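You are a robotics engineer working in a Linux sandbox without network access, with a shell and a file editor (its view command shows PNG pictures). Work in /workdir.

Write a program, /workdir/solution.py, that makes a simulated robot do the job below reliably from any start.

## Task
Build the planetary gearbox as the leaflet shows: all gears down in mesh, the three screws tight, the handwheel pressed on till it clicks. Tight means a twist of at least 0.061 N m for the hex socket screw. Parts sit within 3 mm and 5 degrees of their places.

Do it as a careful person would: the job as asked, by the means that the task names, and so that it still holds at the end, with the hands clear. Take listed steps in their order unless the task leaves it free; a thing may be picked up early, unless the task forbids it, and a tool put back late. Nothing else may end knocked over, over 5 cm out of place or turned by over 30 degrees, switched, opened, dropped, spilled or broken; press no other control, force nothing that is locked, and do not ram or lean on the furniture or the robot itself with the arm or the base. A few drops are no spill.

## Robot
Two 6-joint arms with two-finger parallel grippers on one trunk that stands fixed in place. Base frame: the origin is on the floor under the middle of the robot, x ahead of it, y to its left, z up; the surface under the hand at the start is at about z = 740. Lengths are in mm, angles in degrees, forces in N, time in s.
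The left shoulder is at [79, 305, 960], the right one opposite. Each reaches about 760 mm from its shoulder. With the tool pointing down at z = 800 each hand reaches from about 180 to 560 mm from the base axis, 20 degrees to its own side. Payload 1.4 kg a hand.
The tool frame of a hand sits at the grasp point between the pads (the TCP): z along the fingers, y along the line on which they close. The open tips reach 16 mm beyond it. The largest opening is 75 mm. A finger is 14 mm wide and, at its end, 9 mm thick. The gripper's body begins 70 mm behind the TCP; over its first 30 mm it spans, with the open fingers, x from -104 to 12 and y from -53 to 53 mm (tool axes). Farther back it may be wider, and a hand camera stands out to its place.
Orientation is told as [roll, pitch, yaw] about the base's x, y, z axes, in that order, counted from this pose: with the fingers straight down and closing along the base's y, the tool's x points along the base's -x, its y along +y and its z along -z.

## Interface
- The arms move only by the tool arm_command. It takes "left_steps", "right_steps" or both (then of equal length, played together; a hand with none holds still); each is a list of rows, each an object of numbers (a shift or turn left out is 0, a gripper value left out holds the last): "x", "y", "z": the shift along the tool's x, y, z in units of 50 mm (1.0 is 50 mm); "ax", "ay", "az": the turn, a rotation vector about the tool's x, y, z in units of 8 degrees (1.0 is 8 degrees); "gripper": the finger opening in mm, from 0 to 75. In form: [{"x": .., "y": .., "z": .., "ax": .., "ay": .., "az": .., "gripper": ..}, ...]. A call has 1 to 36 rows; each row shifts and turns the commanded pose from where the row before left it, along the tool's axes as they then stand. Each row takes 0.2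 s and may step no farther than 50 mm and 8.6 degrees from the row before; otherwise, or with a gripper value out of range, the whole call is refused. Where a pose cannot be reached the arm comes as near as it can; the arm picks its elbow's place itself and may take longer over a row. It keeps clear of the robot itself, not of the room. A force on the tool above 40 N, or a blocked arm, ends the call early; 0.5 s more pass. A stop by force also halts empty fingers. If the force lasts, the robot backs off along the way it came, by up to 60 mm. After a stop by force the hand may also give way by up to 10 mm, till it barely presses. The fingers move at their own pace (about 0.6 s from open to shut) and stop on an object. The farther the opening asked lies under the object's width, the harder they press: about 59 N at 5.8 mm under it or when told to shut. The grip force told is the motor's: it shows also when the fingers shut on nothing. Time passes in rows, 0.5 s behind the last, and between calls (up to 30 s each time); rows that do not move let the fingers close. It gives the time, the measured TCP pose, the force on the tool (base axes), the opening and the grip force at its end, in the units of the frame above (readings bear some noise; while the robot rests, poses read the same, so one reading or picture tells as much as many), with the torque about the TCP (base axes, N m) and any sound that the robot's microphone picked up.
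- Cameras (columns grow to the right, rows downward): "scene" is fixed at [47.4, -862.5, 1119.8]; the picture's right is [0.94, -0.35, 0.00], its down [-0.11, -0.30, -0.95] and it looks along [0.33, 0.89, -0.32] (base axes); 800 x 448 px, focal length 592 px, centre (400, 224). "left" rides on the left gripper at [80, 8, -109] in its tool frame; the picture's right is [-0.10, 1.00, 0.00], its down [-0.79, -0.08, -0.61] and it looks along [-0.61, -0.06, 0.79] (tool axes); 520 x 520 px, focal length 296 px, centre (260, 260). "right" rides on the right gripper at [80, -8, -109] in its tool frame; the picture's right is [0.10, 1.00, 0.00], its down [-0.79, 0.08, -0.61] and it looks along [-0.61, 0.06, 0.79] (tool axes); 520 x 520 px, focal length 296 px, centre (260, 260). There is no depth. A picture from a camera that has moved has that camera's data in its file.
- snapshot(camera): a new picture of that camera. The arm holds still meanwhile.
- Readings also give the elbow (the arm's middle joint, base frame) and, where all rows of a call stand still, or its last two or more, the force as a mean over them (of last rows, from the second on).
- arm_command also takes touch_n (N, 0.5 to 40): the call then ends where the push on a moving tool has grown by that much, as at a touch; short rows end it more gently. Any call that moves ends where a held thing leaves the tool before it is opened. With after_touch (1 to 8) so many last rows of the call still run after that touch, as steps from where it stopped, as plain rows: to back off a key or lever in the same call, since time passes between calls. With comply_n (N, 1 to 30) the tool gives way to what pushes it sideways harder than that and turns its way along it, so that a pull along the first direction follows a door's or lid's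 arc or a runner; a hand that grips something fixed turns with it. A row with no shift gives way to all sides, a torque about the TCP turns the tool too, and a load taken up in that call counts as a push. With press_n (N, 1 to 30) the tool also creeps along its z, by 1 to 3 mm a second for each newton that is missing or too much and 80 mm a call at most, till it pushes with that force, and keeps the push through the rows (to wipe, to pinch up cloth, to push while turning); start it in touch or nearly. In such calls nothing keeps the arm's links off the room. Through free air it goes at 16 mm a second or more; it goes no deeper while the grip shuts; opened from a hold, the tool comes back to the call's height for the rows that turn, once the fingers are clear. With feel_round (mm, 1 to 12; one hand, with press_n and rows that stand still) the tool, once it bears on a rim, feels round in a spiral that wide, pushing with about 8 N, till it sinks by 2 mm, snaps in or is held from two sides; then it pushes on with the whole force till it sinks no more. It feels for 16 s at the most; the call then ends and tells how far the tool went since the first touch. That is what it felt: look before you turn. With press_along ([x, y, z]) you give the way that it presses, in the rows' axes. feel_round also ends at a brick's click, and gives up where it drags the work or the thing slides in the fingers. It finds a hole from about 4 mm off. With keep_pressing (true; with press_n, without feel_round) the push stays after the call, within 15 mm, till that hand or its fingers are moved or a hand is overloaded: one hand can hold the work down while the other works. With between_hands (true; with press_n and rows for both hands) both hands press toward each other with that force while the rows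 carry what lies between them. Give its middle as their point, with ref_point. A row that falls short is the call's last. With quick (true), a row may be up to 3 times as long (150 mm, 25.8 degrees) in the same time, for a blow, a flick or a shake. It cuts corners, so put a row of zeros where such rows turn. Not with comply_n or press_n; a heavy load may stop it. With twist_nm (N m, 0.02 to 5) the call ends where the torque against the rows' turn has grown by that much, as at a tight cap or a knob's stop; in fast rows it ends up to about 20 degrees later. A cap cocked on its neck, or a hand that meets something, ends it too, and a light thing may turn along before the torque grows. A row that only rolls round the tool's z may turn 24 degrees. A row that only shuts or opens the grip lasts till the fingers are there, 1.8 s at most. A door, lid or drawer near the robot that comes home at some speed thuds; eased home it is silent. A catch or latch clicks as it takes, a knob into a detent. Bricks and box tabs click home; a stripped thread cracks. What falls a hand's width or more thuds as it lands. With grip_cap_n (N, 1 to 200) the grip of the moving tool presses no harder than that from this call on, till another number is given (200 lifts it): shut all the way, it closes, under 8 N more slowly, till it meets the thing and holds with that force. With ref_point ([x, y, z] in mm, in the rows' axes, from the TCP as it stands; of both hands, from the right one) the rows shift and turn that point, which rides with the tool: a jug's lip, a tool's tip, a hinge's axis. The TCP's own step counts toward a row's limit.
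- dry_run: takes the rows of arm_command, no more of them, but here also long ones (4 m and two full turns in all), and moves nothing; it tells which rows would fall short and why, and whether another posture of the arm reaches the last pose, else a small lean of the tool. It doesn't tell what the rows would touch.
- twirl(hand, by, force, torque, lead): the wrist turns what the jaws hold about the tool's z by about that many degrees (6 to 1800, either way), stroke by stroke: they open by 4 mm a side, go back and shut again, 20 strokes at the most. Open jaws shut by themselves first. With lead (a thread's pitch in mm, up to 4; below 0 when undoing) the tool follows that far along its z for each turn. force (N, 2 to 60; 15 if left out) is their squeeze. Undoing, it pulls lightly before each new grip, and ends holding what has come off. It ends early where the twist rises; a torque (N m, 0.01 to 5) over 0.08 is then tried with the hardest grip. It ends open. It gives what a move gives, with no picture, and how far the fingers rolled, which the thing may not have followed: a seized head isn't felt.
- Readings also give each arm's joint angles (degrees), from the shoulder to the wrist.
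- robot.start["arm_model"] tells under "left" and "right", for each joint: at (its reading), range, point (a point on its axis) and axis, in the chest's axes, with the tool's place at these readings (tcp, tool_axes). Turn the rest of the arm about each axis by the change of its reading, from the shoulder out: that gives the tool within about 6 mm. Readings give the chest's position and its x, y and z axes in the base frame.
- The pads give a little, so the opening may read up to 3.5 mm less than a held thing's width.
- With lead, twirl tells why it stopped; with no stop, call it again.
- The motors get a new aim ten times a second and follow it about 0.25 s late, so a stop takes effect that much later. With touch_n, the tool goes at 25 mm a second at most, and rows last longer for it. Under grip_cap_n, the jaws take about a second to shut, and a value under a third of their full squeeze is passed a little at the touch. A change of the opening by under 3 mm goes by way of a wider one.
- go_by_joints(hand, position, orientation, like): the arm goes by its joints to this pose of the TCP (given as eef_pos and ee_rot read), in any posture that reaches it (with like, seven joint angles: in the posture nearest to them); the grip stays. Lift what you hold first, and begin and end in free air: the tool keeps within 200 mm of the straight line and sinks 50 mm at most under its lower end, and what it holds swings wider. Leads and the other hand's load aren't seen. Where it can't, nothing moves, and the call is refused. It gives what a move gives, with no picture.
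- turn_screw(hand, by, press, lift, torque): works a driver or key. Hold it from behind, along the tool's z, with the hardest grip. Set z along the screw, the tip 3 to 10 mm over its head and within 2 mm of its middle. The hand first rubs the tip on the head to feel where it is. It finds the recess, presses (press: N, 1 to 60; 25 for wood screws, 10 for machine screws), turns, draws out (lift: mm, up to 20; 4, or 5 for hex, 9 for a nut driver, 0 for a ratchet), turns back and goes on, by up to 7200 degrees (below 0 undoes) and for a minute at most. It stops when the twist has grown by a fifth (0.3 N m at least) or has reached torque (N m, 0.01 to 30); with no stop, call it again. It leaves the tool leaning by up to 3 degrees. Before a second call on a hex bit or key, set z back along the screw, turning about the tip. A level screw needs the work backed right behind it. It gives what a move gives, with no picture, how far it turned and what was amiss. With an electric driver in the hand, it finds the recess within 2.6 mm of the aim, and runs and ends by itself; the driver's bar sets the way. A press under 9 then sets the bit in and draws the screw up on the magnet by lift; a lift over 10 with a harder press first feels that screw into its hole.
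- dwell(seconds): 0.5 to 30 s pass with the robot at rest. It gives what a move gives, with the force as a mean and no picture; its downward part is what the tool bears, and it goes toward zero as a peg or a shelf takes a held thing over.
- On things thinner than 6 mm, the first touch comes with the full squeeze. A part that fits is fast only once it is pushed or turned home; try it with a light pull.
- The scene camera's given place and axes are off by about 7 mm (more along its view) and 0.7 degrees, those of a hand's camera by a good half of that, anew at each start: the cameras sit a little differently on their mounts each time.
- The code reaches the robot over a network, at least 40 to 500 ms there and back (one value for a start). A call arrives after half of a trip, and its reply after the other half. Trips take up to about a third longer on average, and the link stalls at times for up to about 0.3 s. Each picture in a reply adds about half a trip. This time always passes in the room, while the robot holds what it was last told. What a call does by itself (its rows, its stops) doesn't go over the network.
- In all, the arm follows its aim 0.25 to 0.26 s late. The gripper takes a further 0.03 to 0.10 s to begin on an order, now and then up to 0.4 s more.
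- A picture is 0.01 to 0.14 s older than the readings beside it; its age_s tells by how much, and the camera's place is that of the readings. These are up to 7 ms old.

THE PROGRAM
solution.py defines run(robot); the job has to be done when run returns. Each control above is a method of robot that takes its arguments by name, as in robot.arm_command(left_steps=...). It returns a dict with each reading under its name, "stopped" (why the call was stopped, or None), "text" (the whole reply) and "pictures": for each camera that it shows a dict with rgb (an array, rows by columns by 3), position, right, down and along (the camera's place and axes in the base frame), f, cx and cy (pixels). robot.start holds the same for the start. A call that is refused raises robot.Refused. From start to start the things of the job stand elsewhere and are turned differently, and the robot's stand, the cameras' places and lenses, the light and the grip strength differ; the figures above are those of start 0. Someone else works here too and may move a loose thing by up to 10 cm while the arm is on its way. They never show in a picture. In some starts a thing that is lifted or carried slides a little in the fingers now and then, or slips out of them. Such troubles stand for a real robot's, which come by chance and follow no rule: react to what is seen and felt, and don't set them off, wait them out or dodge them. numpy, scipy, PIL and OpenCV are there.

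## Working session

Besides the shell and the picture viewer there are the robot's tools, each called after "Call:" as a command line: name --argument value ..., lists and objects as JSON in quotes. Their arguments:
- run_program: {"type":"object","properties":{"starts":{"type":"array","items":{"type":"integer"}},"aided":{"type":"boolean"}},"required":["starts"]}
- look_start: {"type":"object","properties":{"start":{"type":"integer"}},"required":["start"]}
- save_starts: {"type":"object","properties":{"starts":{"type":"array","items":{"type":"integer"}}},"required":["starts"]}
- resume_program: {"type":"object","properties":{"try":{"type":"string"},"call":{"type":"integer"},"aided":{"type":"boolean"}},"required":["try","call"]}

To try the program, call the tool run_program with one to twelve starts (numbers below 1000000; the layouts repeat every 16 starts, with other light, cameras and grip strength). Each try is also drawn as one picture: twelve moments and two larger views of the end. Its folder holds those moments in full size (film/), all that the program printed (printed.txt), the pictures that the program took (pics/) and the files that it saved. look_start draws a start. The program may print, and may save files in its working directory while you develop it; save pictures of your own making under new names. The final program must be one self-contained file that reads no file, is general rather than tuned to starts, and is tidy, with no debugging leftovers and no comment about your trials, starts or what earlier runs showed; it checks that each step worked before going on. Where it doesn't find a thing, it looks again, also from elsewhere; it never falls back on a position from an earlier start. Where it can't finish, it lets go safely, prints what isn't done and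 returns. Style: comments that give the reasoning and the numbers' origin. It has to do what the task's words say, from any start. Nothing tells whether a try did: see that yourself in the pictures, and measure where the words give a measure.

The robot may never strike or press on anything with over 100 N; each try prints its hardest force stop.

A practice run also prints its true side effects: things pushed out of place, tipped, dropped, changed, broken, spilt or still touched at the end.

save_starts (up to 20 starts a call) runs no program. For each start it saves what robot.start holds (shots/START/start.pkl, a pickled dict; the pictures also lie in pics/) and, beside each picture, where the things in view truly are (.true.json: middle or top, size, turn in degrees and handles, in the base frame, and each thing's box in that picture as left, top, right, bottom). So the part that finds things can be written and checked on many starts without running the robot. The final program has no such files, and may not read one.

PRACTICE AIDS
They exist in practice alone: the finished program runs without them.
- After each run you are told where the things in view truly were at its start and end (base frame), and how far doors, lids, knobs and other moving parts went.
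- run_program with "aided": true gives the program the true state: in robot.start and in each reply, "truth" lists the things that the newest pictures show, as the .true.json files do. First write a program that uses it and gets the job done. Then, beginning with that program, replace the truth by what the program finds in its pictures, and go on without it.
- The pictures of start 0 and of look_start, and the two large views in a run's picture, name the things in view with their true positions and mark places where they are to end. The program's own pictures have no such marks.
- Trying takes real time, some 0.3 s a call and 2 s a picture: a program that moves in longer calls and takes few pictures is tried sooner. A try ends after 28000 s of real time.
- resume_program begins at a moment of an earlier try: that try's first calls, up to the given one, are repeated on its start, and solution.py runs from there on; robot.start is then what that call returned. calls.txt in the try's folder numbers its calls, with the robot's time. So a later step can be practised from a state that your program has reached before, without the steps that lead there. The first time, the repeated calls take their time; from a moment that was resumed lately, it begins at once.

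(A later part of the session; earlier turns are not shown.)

Call:
run_program --starts '[238,239,240,241,242,243,244,245,246,247,248,249]' --aided false

```text
start 238: the program ran to its end; ended at 1836 s after 975 calls; force stops 0; side effects: none; picture: runs/037_start238/film.png
truly, at the start (base frame, mm): gearbox base middle [346.0, -159.0, 754.0], turned 9.0 degrees; ball bearing middle [485.0, -194.0, 761.0], turned -90.0 degrees; planet gear middle [331.0, -31.0, 747.0], turned -31.0 degrees; ball bearing middle [485.0, -240.0, 761.0], turned -90.0 degrees; planet gear middle [466.0, 31.0, 747.0], turned 108.0 degrees; ball bearing middle [446.0, -277.0, 755.0], turned -85.0 degrees; planet gear middle [311.0, 249.0, 747.0], turned -100.0 degrees; sun gear middle [532.0, -215.0, 759.0], turned -125.0 degrees; ring gear middle [345.0, 128.0, 747.0], turned 8.0 degrees; three-armed keeper middle [512.0, -90.0, 744.0], turned -47.0 degrees; hex socket screw middle [406.0, -10.0, 747.0], turned 26.0 degrees; hex socket screw middle [560.0, -257.0, 747.0], turned -38.0 degrees; hex socket screw middle [524.0, -287.0, 747.0], turned -12.0 degrees; handwheel middle [319.0, -288.0, 748.0], turned -129.0 degrees; tee handle hex key middle [470.0, -341.0, 813.0], turned 0.0 degrees
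truly, at the end (base frame, mm): gearbox base middle [329.0, -167.0, 754.0], turned 10.0 degrees; planet gear middle [305.0, -187.0, 758.0], turned -48.0 degrees; planet gear middle [323.0, -138.0, 758.0], turned 33.0 degrees; planet gear middle [356.0, -178.0, 758.0], turned 170.0 degrees; sun gear middle [328.0, -167.0, 770.0], turned -84.0 degrees; ring gear middle [328.0, -168.0, 757.0], turned -5.0 degrees; three-armed keeper middle [326.0, -156.0, 770.0], turned 10.0 degrees; hex socket screw middle [324.0, -138.0, 772.0], turned -14.0 degrees; hex socket screw middle [306.0, -186.0, 772.0], turned 155.0 degrees; hex socket screw middle [357.0, -178.0, 772.0], turned -12.0 degrees; handwheel middle [328.0, -167.0, 787.0], turned -83.0 degrees; tee handle hex key middle [470.0, -341.0, 813.0], turned 0.0 degrees; model plinth middle [421.0, 462.0, 749.0], turned -90.0 degrees; shoulder rib middle [337.0, 709.0, 776.0], turned -90.0 degrees; belly rib middle [449.0, 711.0, 785.0], turned -90.0 degrees
The gearbox is built.

start 239: the program ran to its end; ended at 1952 s after 1110 calls; force stops 0; side effects: none; picture: runs/037_start239/film.png
truly, at the start (base frame, mm): gearbox base middle [357.0, 29.0, 754.0], turned -74.0 degrees; ball bearing middle [485.0, -94.0, 761.0], turned -90.0 degrees; planet gear middle [522.0, 312.0, 747.0], turned 133.0 degrees; ball bearing middle [440.0, -100.0, 755.0], turned -90.0 degrees; planet gear middle [487.0, 241.0, 747.0], turned 57.0 degrees; ball bearing middle [462.0, -171.0, 755.0], turned -91.0 degrees; planet gear middle [392.0, 382.0, 747.0], turned 9.0 degrees; sun gear middle [305.0, -275.0, 759.0], turned -106.0 degrees; ring gear middle [346.0, 238.0, 747.0], turned -103.0 degrees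; three-armed keeper middle [517.0, 115.0, 744.0], turned -30.0 degrees; hex socket screw middle [485.0, -12.0, 747.0], turned -10.0 degrees; hex socket screw middle [323.0, -126.0, 747.0], turned -128.0 degrees; handwheel middle [543.0, -86.0, 748.0], turned 135.0 degrees; tee handle hex key middle [470.0, -241.0, 813.0], turned 0.0 degrees; model plinth middle [421.0, 562.0, 749.0], turned -90.0 degrees; planetary gearbox leaflet middle [695.0, 20.0, 873.0], turned -90.0 degrees
truly, at the end (base frame, mm): gearbox base middle [352.0, 27.0, 754.0], turned -75.0 degrees; planet gear middle [381.0, 35.0, 758.0], turned 41.0 degrees; planet gear middle [331.0, 49.0, 758.0], turned 22.0 degrees; planet gear middle [344.0, -2.0, 758.0], turned -79.0 degrees; sun gear middle [352.0, 28.0, 770.0], turned -70.0 degrees; ring gear middle [352.0, 28.0, 757.0], turned -159.0 degrees; three-armed keeper middle [350.0, 16.0, 770.0], turned 165.0 degrees; hex socket screw middle [331.0, 49.0, 772.0], turned 90.0 degrees; hex socket screw middle [345.0, -2.0, 772.0], turned 169.0 degrees; hex socket screw middle [381.0, 35.0, 772.0], turned -32.0 degrees; handwheel middle [352.0, 28.0, 787.0], turned -169.0 degrees; tee handle hex key middle [470.0, -241.0, 813.0], turned 0.0 degrees; model plinth middle [421.0, 562.0, 749.0], turned -90.0 degrees
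A step failed: the planet is not where it was.
The gearbox is built.

start 240: the program ran to its end; ended at 1982 s after 1299 calls; force stops 0; side effects: none; picture: runs/037_start240/film.png
truly, at the start (base frame, mm): gearbox base middle [278.0, -87.0, 754.0], turned -42.0 degrees; ball bearing middle [435.0, -194.0, 761.0], turned -90.0 degrees; planet gear middle [556.0, 236.0, 747.0], turned 148.0 degrees; ball bearing middle [412.0, -238.0, 755.0], turned -125.0 degrees; planet gear middle [356.0, 292.0, 747.0], turned -169.0 degrees; ball bearing middle [411.0, -290.0, 755.0], turned -114.0 degrees; planet gear middle [423.0, -78.0, 747.0], turned 123.0 degrees; sun gear middle [510.0, -401.0, 759.0], turned 83.0 degrees; ring gear middle [318.0, 171.0, 747.0], turned -108.0 degrees; three-armed keeper middle [482.0, 54.0, 744.0], turned -51.0 degrees; hex socket screw middle [454.0, -136.0, 747.0], turned 66.0 degrees; hex socket screw middle [467.0, 129.0, 747.0], turned -154.0 degrees; hex socket screw middle [326.0, -407.0, 747.0], turned 27.0 degrees; handwheel middle [310.0, -266.0, 748.0], turned 153.0 degrees; tee handle hex key middle [420.0, -341.0, 813.0], turned 0.0 degrees; model plinth middle [371.0, 462.0, 749.0], turned -90.0 degrees
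truly, at the end (base frame, mm): gearbox base middle [277.0, -87.0, 754.0], turned -39.0 degrees; planet gear middle [296.0, -64.0, 758.0], turned -97.0 degrees; planet gear middle [288.0, -115.0, 758.0], turned 143.0 degrees; planet gear middle [248.0, -82.0, 758.0], turned 61.0 degrees; sun gear middle [277.0, -87.0, 770.0], turned 138.0 degrees; ring gear middle [277.0, -86.0, 757.0], turned 171.0 degrees; three-armed keeper middle [285.0, -78.0, 770.0], turned -40.0 degrees; hex socket screw middle [296.0, -64.0, 772.0], turned 75.0 degrees; hex socket screw middle [248.0, -82.0, 772.0], turned 64.0 degrees; handwheel middle [277.0, -87.0, 787.0], turned 123.0 degrees; tee handle hex key middle [420.0, -341.0, 813.0], turned 0.0 degrees; model plinth middle [371.0, 462.0, 749.0], turned -90.0 degrees; shoulder rib middle [287.0, 709.0, 776.0], turned -90.0 degrees; belly rib middle [399.0, 711.0, 785.0], turned -90.0 degrees; hind leg piece middle [455.0, 717.0, 790.0], turned -90.0 degrees; small tail bone middle [287.0, 783.0, 767.0], turned -90.0 degrees
The gearbox is built.

start 241: the program ran to its end; ended at 1895 s after 1011 calls; force stops 0; side effects: none; picture: runs/037_start241/film.png
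truly, at the start (base frame, mm): gearbox base middle [408.0, -127.0, 754.0], turned -94.0 degrees; ball bearing middle [485.0, -244.0, 761.0], turned -90.0 degrees; planet gear middle [379.0, 258.0, 747.0], turned -116.0 degrees; ball bearing middle [457.0, -285.0, 755.0], turned -86.0 degrees; planet gear middle [575.0, 200.0, 747.0], turned -175.0 degrees; ball bearing middle [470.0, -350.0, 755.0], turned -88.0 degrees; planet gear middle [534.0, 137.0, 747.0], turned 127.0 degrees; sun gear middle [543.0, -255.0, 759.0], turned -139.0 degrees; ring gear middle [350.0, 53.0, 747.0], turned 61.0 degrees; three-armed keeper middle [502.0, 5.0, 744.0], turned -180.0 degrees; hex socket screw middle [530.0, -140.0, 747.0], turned -85.0 degrees; hex socket screw middle [461.0, -450.0, 747.0], turned -52.0 degrees; hex socket screw middle [379.0, -247.0, 747.0], turned -123.0 degrees; handwheel middle [327.0, -299.0, 748.0], turned 128.0 degrees; tee handle hex key middle [470.0, -391.0, 813.0], turned 0.0 degrees; planetary gearbox leaflet middle [711.0, -130.0, 873.0], turned -92.0 degrees
truly, at the end (base frame, mm): gearbox base middle [405.0, -130.0, 754.0], turned -94.0 degrees; planet gear middle [434.0, -132.0, 758.0], turned 162.0 degrees; planet gear middle [391.0, -103.0, 758.0], turned 146.0 degrees; planet gear middle [388.0, -155.0, 758.0], turned 84.0 degrees; sun gear middle [404.0, -130.0, 770.0], turned -122.0 degrees; ring gear middle [404.0, -131.0, 757.0], turned 40.0 degrees; three-armed keeper middle [399.0, -119.0, 770.0], turned 25.0 degrees; hex socket screw middle [391.0, -103.0, 772.0], turned -17.0 degrees; hex socket screw middle [388.0, -155.0, 772.0], turned 10.0 degrees; hex socket screw middle [435.0, -132.0, 772.0], turned 162.0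 degrees; handwheel middle [404.0, -130.0, 787.0], turned -174.0 degrees; tee handle hex key middle [470.0, -391.0, 813.0], turned 0.0 degrees; model plinth middle [421.0, 412.0, 749.0], turned -90.0 degrees
The gearbox is built.

start 242: the program ran to its end; ended at 2257 s after 1078 calls; force stops 0; side effects: none; picture: runs/037_start242/film.png
truly, at the start (base frame, mm): gearbox base middle [445.0, -137.0, 754.0], turned -90.0 degrees; ball bearing middle [492.0, -281.0, 755.0], turned -89.0 degrees; planet gear middle [486.0, 143.0, 747.0], turned 76.0 degrees; ball bearing middle [534.0, -263.0, 755.0], turned -90.0 degrees; planet gear middle [537.0, 231.0, 747.0], turned 169.0 degrees; ball bearing middle [519.0, -346.0, 755.0], turned -84.0 degrees; planet gear middle [512.0, 58.0, 747.0], turned -173.0 degrees; sun gear middle [340.0, -68.0, 759.0], turned 164.0 degrees; ring gear middle [390.0, 73.0, 747.0], turned -90.0 degrees; three-armed keeper middle [586.0, -40.0, 744.0], turned 161.0 degrees; hex socket screw middle [666.0, -362.0, 747.0], turned -141.0 degrees; hex socket screw middle [424.0, -409.0, 747.0], turned 122.0 degrees; hex socket screw middle [538.0, -165.0, 747.0], turned 9.0 degrees; handwheel middle [405.0, -303.0, 748.0], turned -158.0 degrees; tee handle hex key middle [520.0, -391.0, 813.0], turned 0.0 degrees
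truly, at the end (base frame, mm): gearbox base middle [437.0, -143.0, 754.0], turned -92.0 degrees; ball bearing middle [467.0, -144.0, 754.0], turned -72.0 degrees; planet gear middle [422.0, -117.0, 758.0], turned 110.0 degrees; planet gear middle [467.0, -144.0, 758.0], turned 106.0 degrees; planet gear middle [421.0, -169.0, 758.0], turned 25.0 degrees; sun gear middle [437.0, -143.0, 770.0], turned 151.0 degrees; ring gear middle [436.0, -144.0, 757.0], turned -107.0 degrees; three-armed keeper middle [431.0, -153.0, 770.0], turned 148.0 degrees; hex socket screw middle [422.0, -169.0, 772.0], turned -144.0 degrees; hex socket screw middle [423.0, -117.0, 772.0], turned -147.0 degrees; hex socket screw middle [467.0, -144.0, 772.0], turned 53.0 degrees; handwheel middle [437.0, -143.0, 787.0], turned -104.0 degrees; tee handle hex key middle [520.0, -391.0, 813.0], turned 0.0 degrees; model plinth middle [471.0, 412.0, 749.0], turned -90.0 degrees; shoulder rib middle [387.0, 659.0, 776.0], turned -90.0 degrees; belly rib middle [499.0, 661.0, 785.0], turned -90.0 degrees
The gearbox is built.

start 243: the program ran to its end; ended at 2863 s after 1440 calls; force stops 0; side effects: none; picture: runs/037_start243/film.png
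truly, at the start (base frame, mm): gearbox base middle [382.0, 57.0, 754.0], turned -88.0 degrees; ball bearing middle [445.0, -86.0, 755.0], turned -94.0 degrees; planet gear middle [355.0, 392.0, 747.0], turned 59.0 degrees; ball bearing middle [485.0, -90.0, 761.0], turned -90.0 degrees; planet gear middle [544.0, 347.0, 747.0], turned -126.0 degrees; ball bearing middle [485.0, -136.0, 761.0], turned -90.0 degrees; planet gear middle [598.0, 418.0, 747.0], turned -65.0 degrees; sun gear middle [487.0, 59.0, 759.0], turned 108.0 degrees; ring gear middle [340.0, 233.0, 747.0], turned -82.0 degrees; three-armed keeper middle [537.0, 163.0, 744.0], turned -27.0 degrees; hex socket screw middle [288.0, 8.0, 747.0], turned -36.0 degrees; hex socket screw middle [550.0, 1.0, 747.0], turned -120.0 degrees; hex socket screw middle [451.0, 165.0, 747.0], turned -92.0 degrees; handwheel middle [327.0, -63.0, 748.0], turned 49.0 degrees; tee handle hex key middle [470.0, -191.0, 813.0], turned 0.0 degrees
truly, at the end (base frame, mm): gearbox base middle [379.0, 51.0, 754.0], turned -87.0 degrees; planet gear middle [365.0, 23.0, 758.0], turned -68.0 degrees; planet gear middle [363.0, 75.0, 758.0], turned 172.0 degrees; planet gear middle [409.0, 52.0, 758.0], turned 11.0 degrees; sun gear middle [379.0, 50.0, 770.0], turned -175.0 degrees; ring gear middle [379.0, 50.0, 757.0], turned -102.0 degrees; three-armed keeper middle [391.0, 51.0, 770.0], turned -87.0 degrees; hex socket screw middle [409.0, 52.0, 772.0], turned -36.0 degrees; hex socket screw middle [365.0, 24.0, 772.0], turned -149.0 degrees; hex socket screw middle [362.0, 76.0, 772.0], turned -41.0 degrees; handwheel middle [379.0, 50.0, 787.0], turned 106.0 degrees; tee handle hex key middle [470.0, -191.0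, 813.0], turned 0.0 degrees; model plinth middle [421.0, 612.0, 749.0], turned -90.0 degrees
A step failed: the screw is not in the fingers.
A step failed: the lying screw is not where it was.
A step failed: the lying screw is not where it was.
A step failed: the lying screw is not where it was.
A step failed: the lying screw is not where it was.
A step failed: the lying screw is not where it was.
A step failed: the screw did not go down.
The gearbox is built.

start 244: the program ran to its end; ended at 2413 s after 1265 calls; force stops 0; side effects: none; picture: runs/037_start244/film.png
truly, at the start (base frame, mm): gearbox base middle [302.0, -154.0, 754.0], turned 23.0 degrees; ball bearing middle [435.0, -244.0, 761.0], turned -90.0 degrees; planet gear middle [261.0, 249.0, 747.0], turned 37.0 degrees; ball bearing middle [418.0, -291.0, 755.0], turned -85.0 degrees; planet gear middle [504.0, 79.0, 747.0], turned -77.0 degrees; ball bearing middle [413.0, -334.0, 755.0], turned -86.0 degrees; planet gear middle [550.0, 215.0, 747.0], turned -35.0 degrees; sun gear middle [298.0, -375.0, 759.0], turned 34.0 degrees; ring gear middle [298.0, 99.0, 747.0], turned 31.0 degrees; three-armed keeper middle [476.0, -40.0, 744.0], turned -23.0 degrees; hex socket screw middle [340.0, -352.0, 747.0], turned -125.0 degrees; hex socket screw middle [443.0, -65.0, 747.0], turned -123.0 degrees; hex socket screw middle [511.0, -242.0, 747.0], turned 107.0 degrees; handwheel middle [456.0, -165.0, 748.0], turned 6.0 degrees; tee handle hex key middle [420.0, -391.0, 813.0], turned 0.0 degrees; planetary gearbox leaflet middle [680.0, -58.0, 873.0], turned -90.0 degrees
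truly, at the end (base frame, mm): gearbox base middle [297.0, -29.0, 754.0], turned 15.0 degrees; planet gear middle [288.0, -1.0, 758.0], turned 33.0 degrees; planet gear middle [275.0, -51.0, 758.0], turned -168.0 degrees; planet gear middle [325.0, -38.0, 758.0], turned -49.0 degrees; ring gear middle [296.0, -30.0, 757.0], turned -9.0 degrees; three-armed keeper middle [293.0, -18.0, 770.0], turned 15.0 degrees; handwheel middle [296.0, -29.0, 787.0], turned 35.0 degrees; tee handle hex key middle [420.0, -391.0, 813.0], turned 0.0 degrees; model plinth middle [371.0, 412.0, 749.0], turned -90.0 degrees; belly rib middle [399.0, 661.0, 785.0], turned -90.0 degrees; hind leg piece middle [455.0, 667.0, 790.0], turned -90.0 degrees; plywood dinosaur leaflet middle [645.0, 540.0, 873.0], turned -90.0 degrees
A step failed: the handwheel did not go down.
A step failed: a handwheel was not found.
A step failed: a handwheel was not found.
A step failed: a handwheel was not found.
A step failed: a handwheel was not found.
A step failed: a handwheel was not found.
Giving up: one step failed six times.
Not done: 1 x handwheel to put in

start 245: the program ran to its end; ended at 1829 s after 960 calls; force stops 0; side effects: none; picture: runs/037_start245/film.png
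truly, at the start (base frame, mm): gearbox base middle [308.0, -25.0, 754.0], turned -88.0 degrees; ball bearing middle [411.0, -146.0, 755.0], turned -98.0 degrees; planet gear middle [453.0, 345.0, 747.0], turned 84.0 degrees; ball bearing middle [390.0, -193.0, 755.0], turned -89.0 degrees; planet gear middle [410.0, 268.0, 747.0], turned 50.0 degrees; ball bearing middle [438.0, -222.0, 759.0], turned -85.0 degrees; planet gear middle [464.0, 69.0, 747.0], turned -100.0 degrees; sun gear middle [287.0, -231.0, 759.0], turned -109.0 degrees; ring gear middle [300.0, 152.0, 747.0], turned -96.0 degrees; three-armed keeper middle [469.0, -33.0, 744.0], turned -28.0 degrees; hex socket screw middle [467.0, -134.0, 747.0], turned -132.0 degrees; hex socket screw middle [542.0, -140.0, 747.0], turned 54.0 degrees; hex socket screw middle [404.0, 55.0, 747.0], turned 38.0 degrees; handwheel middle [511.0, -239.0, 748.0], turned 46.0 degrees; tee handle hex key middle [420.0, -291.0, 813.0], turned 0.0 degrees; planetary gearbox leaflet middle [689.0, -50.0, 873.0], turned -83.0 degrees
truly, at the end (base frame, mm): gearbox base middle [306.0, -26.0, 754.0], turned -89.0 degrees; planet gear middle [336.0, -26.0, 758.0], turned 71.0 degrees; planet gear middle [291.0, -52.0, 758.0], turned -28.0 degrees; planet gear middle [291.0, 0.0, 758.0], turned -126.0 degrees; sun gear middle [306.0, -26.0, 770.0], turned -93.0 degrees; ring gear middle [305.0, -27.0, 757.0], turned -104.0 degrees; three-armed keeper middle [300.0, -16.0, 770.0], turned 30.0 degrees; hex socket screw middle [291.0, 0.0, 772.0], turned -145.0 degrees; hex socket screw middle [291.0, -52.0, 772.0], turned 111.0 degrees; hex socket screw middle [336.0, -26.0, 772.0], turned 10.0 degrees; handwheel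 middle [306.0, -26.0, 787.0], turned 47.0 degrees; tee handle hex key middle [420.0, -291.0, 813.0], turned 0.0 degrees; model plinth middle [371.0, 512.0, 749.0], turned -90.0 degrees; belly rib middle [399.0, 761.0, 785.0], turned -90.0 degrees
The gearbox is built.

start 246: the program ran to its end; ended at 2225 s after 1281 calls; force stops 0; side effects: none; picture: runs/037_start246/film.png
truly, at the start (base frame, mm): gearbox base middle [269.0, -142.0, 754.0], turned 117.0 degrees; ball bearing middle [418.0, -203.0, 755.0], turned -91.0 degrees; planet gear middle [376.0, 229.0, 747.0], turned -86.0 degrees; ball bearing middle [396.0, -297.0, 755.0], turned -99.0 degrees; planet gear middle [402.0, -102.0, 747.0], turned 127.0 degrees; ball bearing middle [406.0, -245.0, 755.0], turned -98.0 degrees; planet gear middle [536.0, 209.0, 747.0], turned -173.0 degrees; sun gear middle [532.0, -136.0, 759.0], turned -129.0 degrees; ring gear middle [289.0, 75.0, 747.0], turned -83.0 degrees; three-armed keeper middle [481.0, 13.0, 744.0], turned -36.0 degrees; hex socket screw middle [538.0, -246.0, 747.0], turned 174.0 degrees; hex socket screw middle [388.0, 4.0, 747.0], turned -91.0 degrees; hex socket screw middle [426.0, 24.0, 743.0], turned -173.0 degrees; handwheel middle [328.0, -379.0, 748.0], turned 88.0 degrees; tee handle hex key middle [420.0, -341.0, 813.0], turned 0.0 degrees; planetary gearbox leaflet middle [671.0, -143.0, 873.0], turned -89.0 degrees
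truly, at the end (base frame, mm): gearbox base middle [266.0, -145.0, 754.0], turned 119.0 degrees; planet gear middle [292.0, -160.0, 758.0], turned -120.0 degrees; planet gear middle [240.0, -159.0, 758.0], turned 143.0 degrees; planet gear middle [266.0, -115.0, 758.0], turned 123.0 degrees; sun gear middle [266.0, -145.0, 770.0], turned 175.0 degrees; ring gear middle [266.0, -145.0, 757.0], turned -105.0 degrees; three-armed keeper middle [256.0, -151.0, 770.0], turned 119.0 degrees; hex socket screw middle [240.0, -159.0, 772.0], turned 34.0 degrees; hex socket screw middle [292.0, -160.0, 772.0], turned -123.0 degrees; hex socket screw middle [267.0, -115.0, 772.0], turned -56.0 degrees; handwheel middle [266.0, -145.0, 787.0], turned -134.0 degrees; tee handle hex key middle [420.0, -341.0, 813.0], turned 0.0 degrees; model plinth middle [371.0, 462.0, 749.0], turned -90.0 degrees; shoulder rib middle [287.0, 709.0, 776.0], turned -90.0 degrees; belly rib middle [399.0, 711.0, 785.0], turned -90.0 degrees; hind leg piece middle [455.0, 717.0, 790.0], turned -90.0 degrees
A step failed: the screw did not go down.
The gearbox is built.

start 247: the program ran to its end; ended at 1903 s after 1017 calls; force stops 0; side effects: none; picture: runs/037_start247/film.png
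truly, at the start (base frame, mm): gearbox base middle [352.0, 19.0, 754.0], turned 93.0 degrees; ball bearing middle [444.0, -111.0, 755.0], turned -97.0 degrees; planet gear middle [364.0, 316.0, 747.0], turned 92.0 degrees; ball bearing middle [485.0, -140.0, 761.0], turned -90.0 degrees; planet gear middle [477.0, 331.0, 747.0], turned -131.0 degrees; ball bearing middle [467.0, -197.0, 755.0], turned -112.0 degrees; planet gear middle [534.0, 25.0, 747.0], turned 49.0 degrees; sun gear middle [338.0, -89.0, 759.0], turned 148.0 degrees; ring gear middle [382.0, 194.0, 747.0], turned -103.0 degrees; three-armed keeper middle [526.0, 148.0, 744.0], turned 6.0 degrees; hex socket screw middle [486.0, 281.0, 747.0], turned -6.0 degrees; hex socket screw middle [477.0, 14.0, 747.0], turned 158.0 degrees; hex socket screw middle [558.0, -78.0, 747.0], turned -164.0 degrees; handwheel middle [387.0, -266.0, 748.0], turned 44.0 degrees; tee handle hex key middle [470.0, -241.0, 813.0], turned 0.0 degrees; planetary gearbox leaflet middle [721.0, 165.0, 873.0], turned -86.0 degrees
truly, at the end (base frame, mm): gearbox base middle [353.0, 16.0, 754.0], turned 93.0 degrees; planet gear middle [367.0, 42.0, 758.0], turned 114.0 degrees; planet gear middle [369.0, -9.0, 758.0], turned 176.0 degrees; planet gear middle [324.0, 15.0, 758.0], turned -84.0 degrees; sun gear middle [353.0, 16.0, 770.0], turned -152.0 degrees; ring gear middle [354.0, 16.0, 757.0], turned -109.0 degrees; three-armed keeper middle [360.0, 6.0, 770.0], turned -148.0 degrees; hex socket screw middle [367.0, 43.0, 772.0], turned -66.0 degrees; hex socket screw middle [369.0, -9.0, 772.0], turned -152.0 degrees; hex socket screw middle [323.0, 15.0, 772.0], turned -32.0 degrees; handwheel middle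 [353.0, 16.0, 787.0], turned 47.0 degrees; tee handle hex key middle [470.0, -241.0, 813.0], turned 0.0 degrees
A step failed: the bearing is not where it was.
The gearbox is built.

start 248: the program ran to its end; ended at 2279 s after 1609 calls; force stops 0; side effects: none; picture: runs/037_start248/film.png
truly, at the start (base frame, mm): gearbox base middle [245.0, -238.0, 754.0], turned -95.0 degrees; ball bearing middle [370.0, -251.0, 758.0], turned -85.0 degrees; planet gear middle [308.0, 164.0, 747.0], turned -65.0 degrees; ball bearing middle [346.0, -318.0, 755.0], turned -78.0 degrees; planet gear middle [272.0, 252.0, 747.0], turned 10.0 degrees; ball bearing middle [385.0, -336.0, 761.0], turned -90.0 degrees; planet gear middle [475.0, 100.0, 747.0], turned 141.0 degrees; sun gear middle [433.0, -317.0, 759.0], turned -42.0 degrees; ring gear middle [256.0, 20.0, 747.0], turned -77.0 degrees; three-armed keeper middle [443.0, -18.0, 744.0], turned -24.0 degrees; hex socket screw middle [467.0, -214.0, 747.0], turned 50.0 degrees; hex socket screw middle [311.0, -81.0, 747.0], turned -19.0 degrees; hex socket screw middle [450.0, -166.0, 747.0], turned -168.0 degrees; handwheel middle [202.0, -366.0, 748.0], turned -29.0 degrees; tee handle hex key middle [370.0, -391.0, 813.0], turned 0.0 degrees; planetary gearbox leaflet middle [626.0, -64.0, 873.0], turned -91.0 degrees
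truly, at the end (base frame, mm): gearbox base middle [246.0, -234.0, 754.0], turned -98.0 degrees; ball bearing middle [276.0, -238.0, 754.0], turned -78.0 degrees; planet gear middle [227.0, -258.0, 758.0], turned 23.0 degrees; ball bearing middle [234.0, -206.0, 754.0], turned -29.0 degrees; planet gear middle [275.0, -238.0, 758.0], turned 42.0 degrees; planet gear middle [235.0, -207.0, 758.0], turned 1.0 degrees; sun gear middle [246.0, -234.0, 770.0], turned -38.0 degrees; ring gear middle [246.0, -234.0, 757.0], turned -83.0 degrees; three-armed keeper middle [242.0, -223.0, 770.0], turned 22.0 degrees; hex socket screw middle [227.0, -258.0, 772.0], turned -46.0 degrees; hex socket screw middle [275.0, -238.0, 772.0], turned -67.0 degrees; hex socket screw middle [234.0, -206.0, 772.0], turned 161.0 degrees; handwheel middle [246.0, -234.0, 787.0], turned -7.0 degrees; tee handle hex key middle [370.0, -391.0, 813.0], turned 0.0 degrees; model plinth middle [321.0, 412.0, 749.0], turned -90.0 degrees; shoulder rib middle [237.0, 659.0, 776.0], turned -90.0 degrees
A step failed: the bearing is not where it was.
The gearbox is built.

start 249: the program ran to its end; ended at 2011 s after 1061 calls; force stops 0; side effects: none; picture: runs/037_start249/film.png
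truly, at the start (base frame, mm): gearbox base middle [436.0, -134.0, 754.0], turned 178.0 degrees; ball bearing middle [535.0, -244.0, 761.0], turned -90.0 degrees; planet gear middle [561.0, 264.0, 747.0], turned -13.0 degrees; ball bearing middle [516.0, -293.0, 755.0], turned -74.0 degrees; planet gear middle [543.0, 133.0, 747.0], turned 17.0 degrees; ball bearing middle [500.0, -336.0, 755.0], turned -103.0 degrees; planet gear middle [434.0, 167.0, 747.0], turned 53.0 degrees; sun gear middle [387.0, -312.0, 759.0], turned 12.0 degrees; ring gear middle [447.0, 21.0, 747.0], turned 83.0 degrees; three-armed keeper middle [604.0, -146.0, 744.0], turned -83.0 degrees; hex socket screw middle [536.0, -5.0, 747.0], turned 78.0 degrees; hex socket screw middle [591.0, 26.0, 747.0], turned -95.0 degrees; hex socket screw middle [422.0, -247.0, 747.0], turned 164.0 degrees; handwheel middle [693.0, -379.0, 748.0], turned 155.0 degrees; tee handle hex key middle [520.0, -391.0, 813.0], turned 0.0 degrees; model plinth middle [471.0, 412.0, 749.0], turned -90.0 degrees
truly, at the end (base frame, mm): gearbox base middle [429.0, -137.0, 754.0], turned 177.0 degrees; ball bearing middle [455.0, -124.0, 754.0], turned -29.0 degrees; planet gear middle [454.0, -124.0, 758.0], turned -120.0 degrees; planet gear middle [402.0, -121.0, 758.0], turned 18.0 degrees; planet gear middle [426.0, -167.0, 758.0], turned -164.0 degrees; sun gear middle [428.0, -137.0, 770.0], turned 25.0 degrees; ring gear middle [427.0, -137.0, 757.0], turned 35.0 degrees; three-armed keeper middle [428.0, -149.0, 770.0], turned 177.0 degrees; hex socket screw middle [403.0, -121.0, 772.0], turned -56.0 degrees; hex socket screw middle [427.0, -167.0, 772.0], turned 152.0 degrees; handwheel middle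 [428.0, -137.0, 787.0], turned 168.0 degrees; tee handle hex key middle [520.0, -391.0, 813.0], turned 0.0 degrees; model plinth middle [471.0, 412.0, 749.0], turned -90.0 degrees; shoulder rib middle [387.0, 659.0, 776.0], turned -90.0 degrees; belly rib middle [499.0, 661.0, 785.0], turned -90.0 degrees; hind leg piece middle [555.0, 667.0, 790.0], turned -90.0 degrees
A step failed: the planet is not where it was.
The gearbox is built.
```

View /workdir/runs/037_start244/film.png

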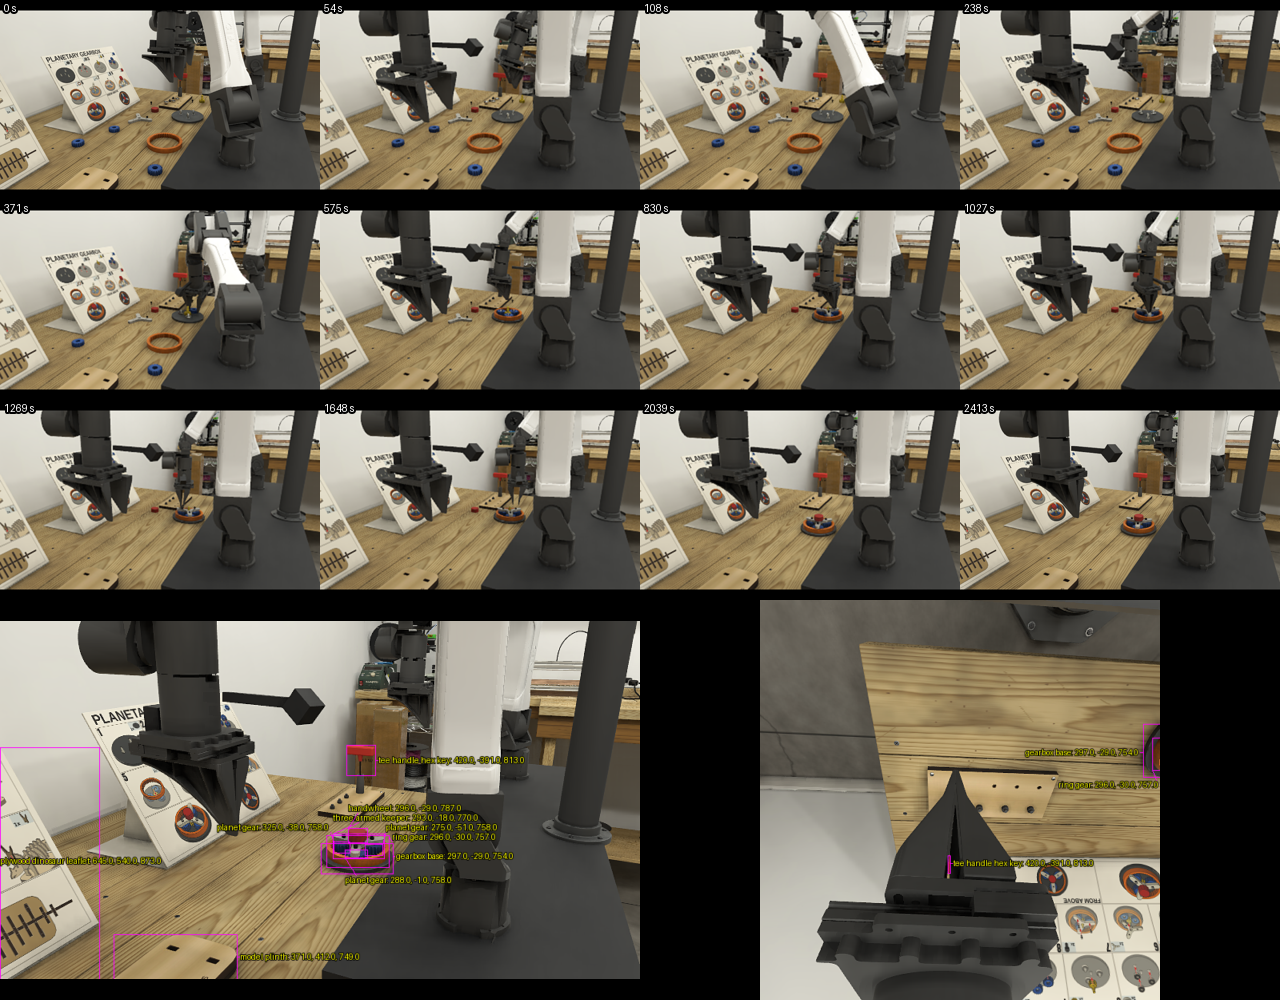

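```bash
cd /workdir; ls runs/037_start244 runs/037_start244/film; ls runs/037_start244/pics | wc -l; ls runs/037_start244/pics | tail -8; tail -n 420 runs/037_start244/calls.txt | awk '{printf "%s:%s:%s ", $1,$2,substr($4,1,2)}' | fold -w 200 | head -60
```

```text
runs/037_start244:
calls.txt
film
film.png
pics
printed.txt
solution.py

runs/037_start244/film:
00_0s.png
01_54s.png
02_108s.png
03_238s.png
04_371s.png
05_575s.png
06_830s.png
07_1027s.png
08_1269s.png
09_1648s.png
10_2039s.png
11_2413s.png
614
986_right.json
986_right.png
991_right.json
991_right.png
994_right.json
994_right.png
999_right.json
999_right.png
846:1646.1:ar 847:1647.5:ar 848:1649.5:go 849:1652.1:ar 850:1652.3:sn 851:1654.6:ar 852:1655.6:ar 853:1666.8:ar 854:1668.0:ar 855:1669.1:ar 856:1670.5:ar 857:1672.0:go 858:1674.6:ar 859:1674.8:sn 860:
1677.3:ar 861:1678.3:go 862:1680.9:ar 863:1681.1:sn 864:1683.6:ar 865:1684.6:ar 866:1697.2:ar 867:1698.4:ar 868:1699.6:ar 869:1700.9:ar 870:1702.5:go 871:1705.1:ar 872:1705.3:sn 873:1707.6:ar 874:1708
.5:ar 875:1710.0:ar 876:1711.0:ar 877:1712.2:ar 878:1713.6:ar 879:1714.5:go 880:1717.1:ar 881:1717.3:sn 882:1719.8:ar 883:1720.7:ar 884:1722.2:ar 885:1723.1:ar 886:1724.2:ar 887:1725.6:ar 888:1726.6:g
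o 889:1729.1:ar 890:1729.4:sn 891:1731.8:ar 892:1732.8:go 893:1735.3:ar 894:1735.6:sn 895:1738.0:ar 896:1739.0:go 897:1741.6:ar 898:1741.8:sn 899:1744.1:ar 900:1745.0:ar 901:1746.4:ar 902:1747.4:ar 90
3:1748.5:ar 904:1749.9:ar 905:1751.0:ar 906:1752.1:go 907:1755.1:ar 908:1755.4:sn 909:1758.0:ar 910:1759.2:ar 911:1760.9:ar 912:1762.3:ar 913:1765.7:ar 914:1766.9:ar 915:1767.1:sn 916:1768.3:go 917:17
72.3:ar 918:1772.5:sn 919:1774.5:ar 920:1775.4:go 921:1778.2:ar 922:1779.9:ar 923:1780.2:sn 924:1782.5:ar 925:1783.7:ar 926:1785.9:ar 927:1787.1:ar 928:1787.3:sn 929:1789.7:go 930:1792.7:ar 931:1792.9
:sn 932:1795.5:ar 933:1796.5:go 934:1799.5:ar 935:1801.0:ar 936:1801.3:sn 937:1804.3:ar 938:1805.2:go 939:1808.4:ar 940:1810.2:ar 941:1812.1:ar 942:1812.4:sn 943:1815.5:ar 944:1816.5:go 945:1819.5:ar 
946:1821.2:ar 947:1823.2:ar 948:1823.4:sn 949:1826.7:ar 950:1827.7:go 951:1830.7:ar 952:1832.4:ar 953:1834.4:ar 954:1834.7:sn 955:1837.9:ar 956:1838.8:go 957:1841.8:ar 958:1843.6:ar 959:1845.5:ar 960:
1845.8:sn 961:1849.0:ar 962:1850.0:go 963:1852.9:ar 964:1854.7:ar 965:1856.7:ar 966:1856.9:sn 967:1860.0:ar 968:1861.0:go 969:1864.0:ar 970:1865.7:ar 971:1867.7:ar 972:1868.0:sn 973:1871.1:ar 974:1872
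.1:go 975:1875.1:ar 976:1876.9:ar 977:1878.8:ar 978:1879.0:sn 979:1882.3:ar 980:1883.3:go 981:1886.2:ar 982:1888.0:ar 983:1890.0:ar 984:1890.2:sn 985:1893.7:ar 986:1894.7:go 987:1897.6:ar 988:1899.4:a
r 989:1901.3:ar 990:1901.6:sn 991:1904.7:ar 992:1905.7:go 993:1908.7:ar 994:1910.5:ar 995:1912.5:ar 996:1912.7:sn 997:1916.1:ar 998:1917.0:go 999:1920.0:ar 1000:1921.8:ar 1001:1923.8:ar 1002:1924.0:sn
 1003:1927.6:ar 1004:1928.8:ar 1005:1930.6:ar 1006:1931.8:ar 1007:1932.0:sn 1008:1933.3:go 1009:1936.7:ar 1010:1938.7:ar 1011:1940.1:ar 1012:1942.3:ar 1013:1942.5:sn 1014:1942.9:sn 1015:1944.7:ar 1016
:1947.7:ar 1017:1948.6:ar 1018:1951.0:ar 1019:1951.2:sn 1020:1953.3:ar 1021:1953.6:sn 1022:1955.7:ar 1023:1955.9:sn 1024:1958.0:ar 1025:1958.3:sn 1026:1960.3:ar 1027:1960.6:sn 1028:1962.7:ar 1029:1963
.0:sn 1030:1965.7:ar 1031:1966.0:sn 1032:1969.3:ar 1033:1969.5:sn 1034:1972.8:ar 1035:1973.1:sn 1036:1975.1:ar 1037:1975.3:sn 1038:1977.2:ar 1039:1977.4:sn 1040:1978.7:ar 1041:1981.3:ar 1042:1981.5:sn
 1043:1983.6:ar 1044:1983.8:sn 1045:1985.9:ar 1046:1986.2:sn 1047:1988.2:ar 1048:1988.5:sn 1049:1990.6:ar 1050:1990.8:sn 1051:1992.9:ar 1052:1993.2:sn 1053:1995.9:ar 1054:1996.1:sn 1055:1999.4:ar 1056
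:1999.6:sn 1057:2002.9:ar 1058:2003.2:sn 1059:2005.3:ar 1060:2005.5:sn 1061:2007.4:ar 1062:2007.6:sn 1063:2008.9:ar 1064:2039.2:sn 1065:2039.5:sn 1066:2040.7:ar 1067:2041.6:ar 1068:2044.0:ar 1069:2044
.2:sn 1070:2046.3:ar 1071:2046.5:sn 1072:2048.6:ar 1073:2048.8:sn 1074:2050.9:ar 1075:2051.1:sn 1076:2053.2:ar 1077:2053.4:sn 1078:2055.5:ar 1079:2055.7:sn 1080:2058.4:ar 1081:2058.7:sn 1082:2061.9:ar
 1083:2062.2:sn 1084:2065.4:ar 1085:2065.7:sn 1086:2067.8:ar 1087:2068.1:sn 1088:2070.0:ar 1089:2070.2:sn 1090:2071.5:ar 1091:2074.1:ar 1092:2074.3:sn 1093:2076.4:ar 1094:2076.7:sn 1095:2078.7:ar 1096
:2079.0:sn 1097:2081.1:ar 1098:2081.3:sn 1099:2083.4:ar 1100:2083.6:sn 1101:2085.7:ar 1102:2085.9:sn 1103:2088.7:ar 1104:2088.9:sn 1105:2092.3:ar 1106:2092.5:sn 1107:2095.8:ar 1108:2096.0:sn 1109:2098
.1:ar 1110:2098.3:sn 1111:2100.2:ar 1112:2100.5:sn 1113:2102.1:ar 1114:2132.3:sn 1115:2132.8:sn 1116:2133.8:ar 1117:2134.8:ar 1118:2137.2:ar 1119:2137.4:sn 1120:2139.5:ar 1121:2139.7:sn 1122:2141.8:ar
 1123:2142.0:sn 1124:2144.1:ar 1125:2144.4:sn 1126:2146.5:ar 1127:2146.7:sn 1128:2148.8:ar 1129:2149.0:sn 1130:2151.9:ar 1131:2152.1:sn 1132:2155.4:ar 1133:2155.6:sn 1134:2158.9:ar 1135:2159.2:sn 1136
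:2161.3:ar 1137:2161.5:sn 1138:2163.4:ar 1139:2163.6:sn 1140:2164.9:ar 1141:2167.4:ar 1142:2167.7:sn 1143:2169.7:ar 1144:2170.0:sn 1145:2172.1:ar 1146:2172.3:sn 1147:2174.4:ar 1148:2174.7:sn 1149:2176
.7:ar 1150:2177.0:sn 1151:2179.1:ar 1152:2179.3:sn 1153:2182.0:ar 1154:2182.2:sn 1155:2185.5:ar 1156:2185.7:sn 1157:2189.0:ar 1158:2189.3:sn 1159:2191.4:ar 1160:2191.7:sn 1161:2193.6:ar 1162:2193.8:sn
 1163:2195.1:ar 1164:2225.3:sn 1165:2225.7:sn 1166:2226.8:ar 1167:2227.7:ar 1168:2230.1:ar 1169:2230.3:sn 1170:2232.4:ar 1171:2232.6:sn 1172:2234.7:ar 1173:2234.9:sn 1174:2237.0:ar 1175:2237.2:sn 1176
:2239.3:ar 1177:2239.6:sn 1178:2241.6:ar 1179:2241.9:sn 1180:2244.6:ar 1181:2244.8:sn 1182:2248.1:ar 1183:2248.4:sn 1184:2251.7:ar 1185:2252.0:sn 1186:2254.1:ar 1187:2254.3:sn 1188:2256.2:ar 1189:2256
.4:sn 1190:2257.7:ar 1191:2260.2:ar 1192:2260.5:sn 1193:2262.6:ar 1194:2262.9:sn 1195:2265.0:ar 1196:2265.2:sn 1197:2267.3:ar 1198:2267.6:sn 1199:2269.7:ar 1200:2270.0:sn 1201:2272.1:ar 1202:2272.3:sn
 1203:2275.0:ar 1204:2275.2:sn 1205:2278.5:ar 1206:2278.8:sn 1207:2282.1:ar 1208:2282.3:sn 1209:2284.4:ar 1210:2284.6:sn 1211:2286.5:ar 1212:2286.8:sn 1213:2288.1:ar 1214:2318.3:sn 1215:2318.7:sn 1216
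:2319.8:ar 1217:2320.7:ar 1218:2323.1:ar 1219:2323.3:sn 1220:2325.4:ar 1221:2325.7:sn 1222:2327.8:ar 1223:2328.0:sn 1224:2330.1:ar 1225:2330.3:sn 1226:2332.4:ar 1227:2332.6:sn 1228:2334.7:ar 1229:2334
.9:sn 1230:2337.7:ar 1231:2337.9:sn 1232:2341.2:ar 1233:2341.4:sn 1234:2344.7:ar 1235:2345.0:sn 1236:2347.1:ar 1237:2347.3:sn 1238:2349.2:ar 1239:2349.5:sn 1240:2350.8:ar 1241:2353.3:ar 1242:2353.6:sn
 1243:2355.7:ar 1244:2355.9:sn 1245:2358.0:ar 1246:2358.2:sn 1247:2360.3:ar 1248:2360.6:sn 1249:2362.6:ar 1250:2362.9:sn 1251:2364.9:ar 1252:2365.2:sn 1253:2367.9:ar 1254:2368.2:sn 1255:2371.5:ar 1256
:2371.7:sn 1257:2375.0:ar 1258:2375.3:sn 1259:2377.4:ar 1260:2377.6:sn 1261:2379.5:ar 1262:2379.7:sn 1263:2381.0:ar 1264:2411.9:ar 1265:2412.9:ar 
```

```bash
cd /workdir; ls runs/037_start244/pics | grep png | sort -n | awk -F_ '$1>=915 && $1<=1016' | tr '\n' ' '; cat runs/037_start244/pics/941_right.json 2>/dev/null | head -c 900; echo; cat dev/mont.py | head -30; grep -h "heard" runs/036_start*/log.txt | sort | uniq -c
```

```text
921_right.png 925_right.png 934_right.png 943_right.png 952_right.png 957_right.png 961_right.png 971_right.png 978_right.png 981_right.png 986_right.png 991_right.png 994_right.png 999_right.png 1005_right.png 1011_right.png 
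import sys,cv2,numpy as np,os
# usage: mont.py out cols scale files...
out,cols,sc=sys.argv[1],int(sys.argv[2]),float(sys.argv[3])
ims=[]
for f in sys.argv[4:]:
    im=cv2.imread(f); im=cv2.resize(im,None,fx=sc,fy=sc,interpolation=cv2.INTER_CUBIC if sc>1 else cv2.INTER_AREA)
    cv2.putText(im,os.path.basename(f)[:-4],(5,18),0,0.55,(0,255,255),2); ims.append(im)
h=max(i.shape[0] for i in ims);w=max(i.shape[1] for i in ims)
ims=[cv2.copyMakeBorder(i,0,h-i.shape[0],0,w-i.shape[1],0) for i in ims]
while len(ims)%cols: ims.append(np.zeros_like(ims[0]))
cv2.imwrite(out,np.vstack([np.hstack(ims[i:i+cols]) for i in range(0,len(ims),cols)]))
     12   heard snap
```

```bash
cd /workdir; for s in 210 211 213 214 215 216 217 218 219 220 221 223; do echo "--- $s"; awk '/^== handwheel/{f=1} f' runs/036_start$s/log.txt | grep -E "^ @|heard" | cut -c1-110; done
```

```text
--- 210
 @ trial [1.2 -1.3 52.9 0.1 -0.1 -0.0] [0.4 0.6 0.4 -0.3 0.0 0.0]
 @ in [-0.6 0.4 44.1 0.2 -0.0 -0.0] [-0.6 -0.7 1.3] aside [0.0 0.0 0.0] -0.50 0 0.40
  heard snap
 @ on [-1.5 -0.5 37.9 0.4 -0.0 0.3] [-2.2 -0.7 8.5]
--- 211
 @ trial [0.5 -0.5 54.0 -0.3 -0.0 0.1] [0.3 0.7 0.3 -0.4 0.0 0.0]
 @ in [-0.4 0.6 44.5 -0.1 -0.2 0.1] [0.6 -0.4 1.1] aside [0.0 0.0 0.0] -0.50 0 0.40
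  heard snap
 @ on [-0.7 -0.0 36.6 -0.2 0.0 0.2] [0.3 1.0 9.5]
--- 213
 @ trial [1.2 -0.4 53.6 -0.3 0.2 -0.4] [0.4 0.7 0.3 -0.2 0.0 0.0]
 @ in [-1.5 0.1 44.1 0.1 0.5 0.0] [0.2 -0.4 0.8] aside [0.0 0.0 0.0] -0.50 0 0.40
  heard snap
 @ on [-1.4 -0.7 38.7 0.1 0.3 0.1] [0.2 -0.6 9.2]
--- 214
 @ trial [1.1 -0.4 52.1 0.1 -0.3 -0.1] [0.4 0.6 0.4 -0.3 0.0 0.0]
 @ in [-0.4 0.9 43.0 -0.2 -0.1 -0.2] [-0.8 0.1 0.0] aside [0.0 0.0 0.0] -0.50 0 0.40
  heard snap
 @ on [0.8 0.1 38.7 -0.1 -0.0 0.3] [0.7 1.3 8.7]
--- 215
 @ trial [-0.1 -0.5 53.0 0.4 -0.1 -0.1] [0.3 0.8 0.2 -0.2 0.0 0.0]
 @ in [-0.8 0.4 44.7 -0.0 0.1 -0.3] [0.2 0.1 1.0] aside [0.0 0.0 0.0] -0.50 0 0.40
  heard snap
 @ on [-1.6 0.1 38.3 0.1 0.2 -0.2] [-2.6 -2.7 8.1]
--- 216
 @ trial [0.6 0.2 52.2 0.5 0.1 -0.1] [0.4 0.4 0.5 -0.3 0.0 0.0]
 @ in [-0.6 -0.1 43.9 0.3 0.1 0.0] [0.1 -0.1 0.8] aside [0.0 0.0 0.0] -0.50 0 0.40
  heard snap
 @ on [0.3 -0.2 37.6 0.3 0.1 0.4] [1.8 2.0 8.6]
--- 217
 @ trial [0.3 0.0 54.0 0.2 0.1 -0.2] [0.3 0.7 0.5 -0.5 0.0 0.0]
 @ in [-0.5 -0.2 43.6 0.3 -0.2 -0.1] [0.0 0.1 1.7] aside [0.0 0.0 0.0] -0.50 0 0.40
  heard snap
 @ on [-0.8 -1.2 37.6 0.4 -0.0 0.0] [0.0 0.3 9.0]
--- 218
 @ trial [1.3 -0.1 53.8 -0.1 -0.2 -0.2] [0.4 0.7 0.3 -0.3 0.0 0.0]
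 @ in [-0.8 -0.1 44.1 0.1 -0.2 -0.3] [1.2 0.1 0.3] aside [0.0 0.0 0.0] -0.50 0 0.40
  heard snap
 @ on [-0.7 -0.8 37.6 0.1 -0.1 0.0] [1.0 0.5 9.8]
--- 219
 @ trial [-0.2 -0.7 53.5 0.2 -0.0 0.1] [0.4 0.7 0.3 -0.3 0.0 0.0]
 @ in [0.6 0.2 45.9 0.3 -0.0 0.4] [1.1 -0.1 0.6] aside [0.0 0.0 0.0] -0.50 0 0.40
  heard snap
 @ on [0.4 0.1 38.2 0.4 0.2 0.4] [3.0 1.2 7.8]
--- 220
 @ trial [0.5 -0.1 55.6 -0.2 -0.1 -0.1] [0.3 0.6 0.8 -0.7 0.0 0.0]
 @ in [-1.7 0.4 43.8 -0.0 -0.0 -0.2] [-0.1 0.0 0.4] aside [0.0 0.0 0.0] -0.50 0 0.40
  heard snap
 @ on [-2.2 0.1 37.7 -0.1 -0.1 -0.1] [-0.1 -0.8 8.6]
--- 221
 @ trial [-0.4 -0.8 53.1 -0.2 0.1 -0.3] [0.4 0.6 0.4 -0.4 0.0 0.0]
 @ in [0.0 0.2 44.0 -0.1 0.1 -0.3] [0.2 0.5 0.6] aside [0.0 0.0 0.0] -0.50 0 0.40
  heard snap
 @ on [-0.1 -0.0 37.8 0.1 -0.1 -0.3] [1.2 0.3 9.3]
--- 223
 @ trial [1.1 -1.2 53.9 -0.2 0.1 -0.2] [0.4 0.7 0.4 -0.5 0.0 0.0]
 @ in [-0.5 0.1 49.3 0.1 0.0 -0.4] [1.9 1.7 5.4] aside [0.0 0.0 0.0] -0.50 0 0.40
 @ on [-1.1 -0.3 48.1 0.2 0.1 -0.2] [-0.6 -1.3 11.4]
 @ down [-0.3 0.2 48.1 0.1 0.1 -0.2] [-0.6 -1.3 11.4]
  heard snap
 @ in [-7.4 -3.3 39.9 0.2 1.4 0.5] [1.2 -0.4 2.1] aside [-0.0 -0.1 0.0] -0.90 0 -0.30
 @ on [-8.1 -3.1 38.5 0.3 1.5 0.5] [0.6 -0.3 10.5]
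```

```bash
cd /workdir; ls runs/037_start244/pics | grep png | sort -n | tail -n 200 | head -70 | tr '\n' ' '; echo; grep -c snapshot runs/037_start244/calls.txt; ls runs/037_start244/pics | grep -c png; cat runs/037_start244/pics/943_right.json; head -5 runs/037_start244/calls.txt
```

```text
484_right.png 494_right.png 503_right.png 512_right.png 522_right.png 526_right.png 535_right.png 545_right.png 554_right.png 558_right.png 567_right.png 577_right.png 586_right.png 596_right.png 605_right.png 614_right.png 618_right.png 627_right.png 632_right.png 636_right.png 646_right.png 657_right.png 662_right.png 672_right.png 681_right.png 690_right.png 699_right.png 709_right.png 718_right.png 727_right.png 736_right.png 741_right.png 745_right.png 754_right.png 763_right.png 772_right.png 777_right.png 781_right.png 790_right.png 794_right.png 804_right.png 815_right.png 820_right.png 830_right.png 839_right.png 848_right.png 857_right.png 867_right.png 871_right.png 875_right.png 884_right.png 893_right.png 902_right.png 912_right.png 921_right.png 925_right.png 934_right.png 943_right.png 952_right.png 957_right.png 961_right.png 971_right.png 978_right.png 981_right.png 986_right.png 991_right.png 994_right.png 999_right.png 1005_right.png 1011_right.png 
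304
307
{"position": [323.6, -261.0, 890.6], "right": [-0.8768, -0.4779, 0.0524], "down": [-0.3104, 0.6459, 0.6974], "along": [-0.3672, 0.5953, -0.7147], "f": 296.3, "cx": 260.0, "cy": 260.0, "age_s": 0.051}1 2.7 s arm_command
2 4.9 s arm_command
3 5.1 s snapshot
4 7.1 s arm_command
5 7.3 s snapshot
```

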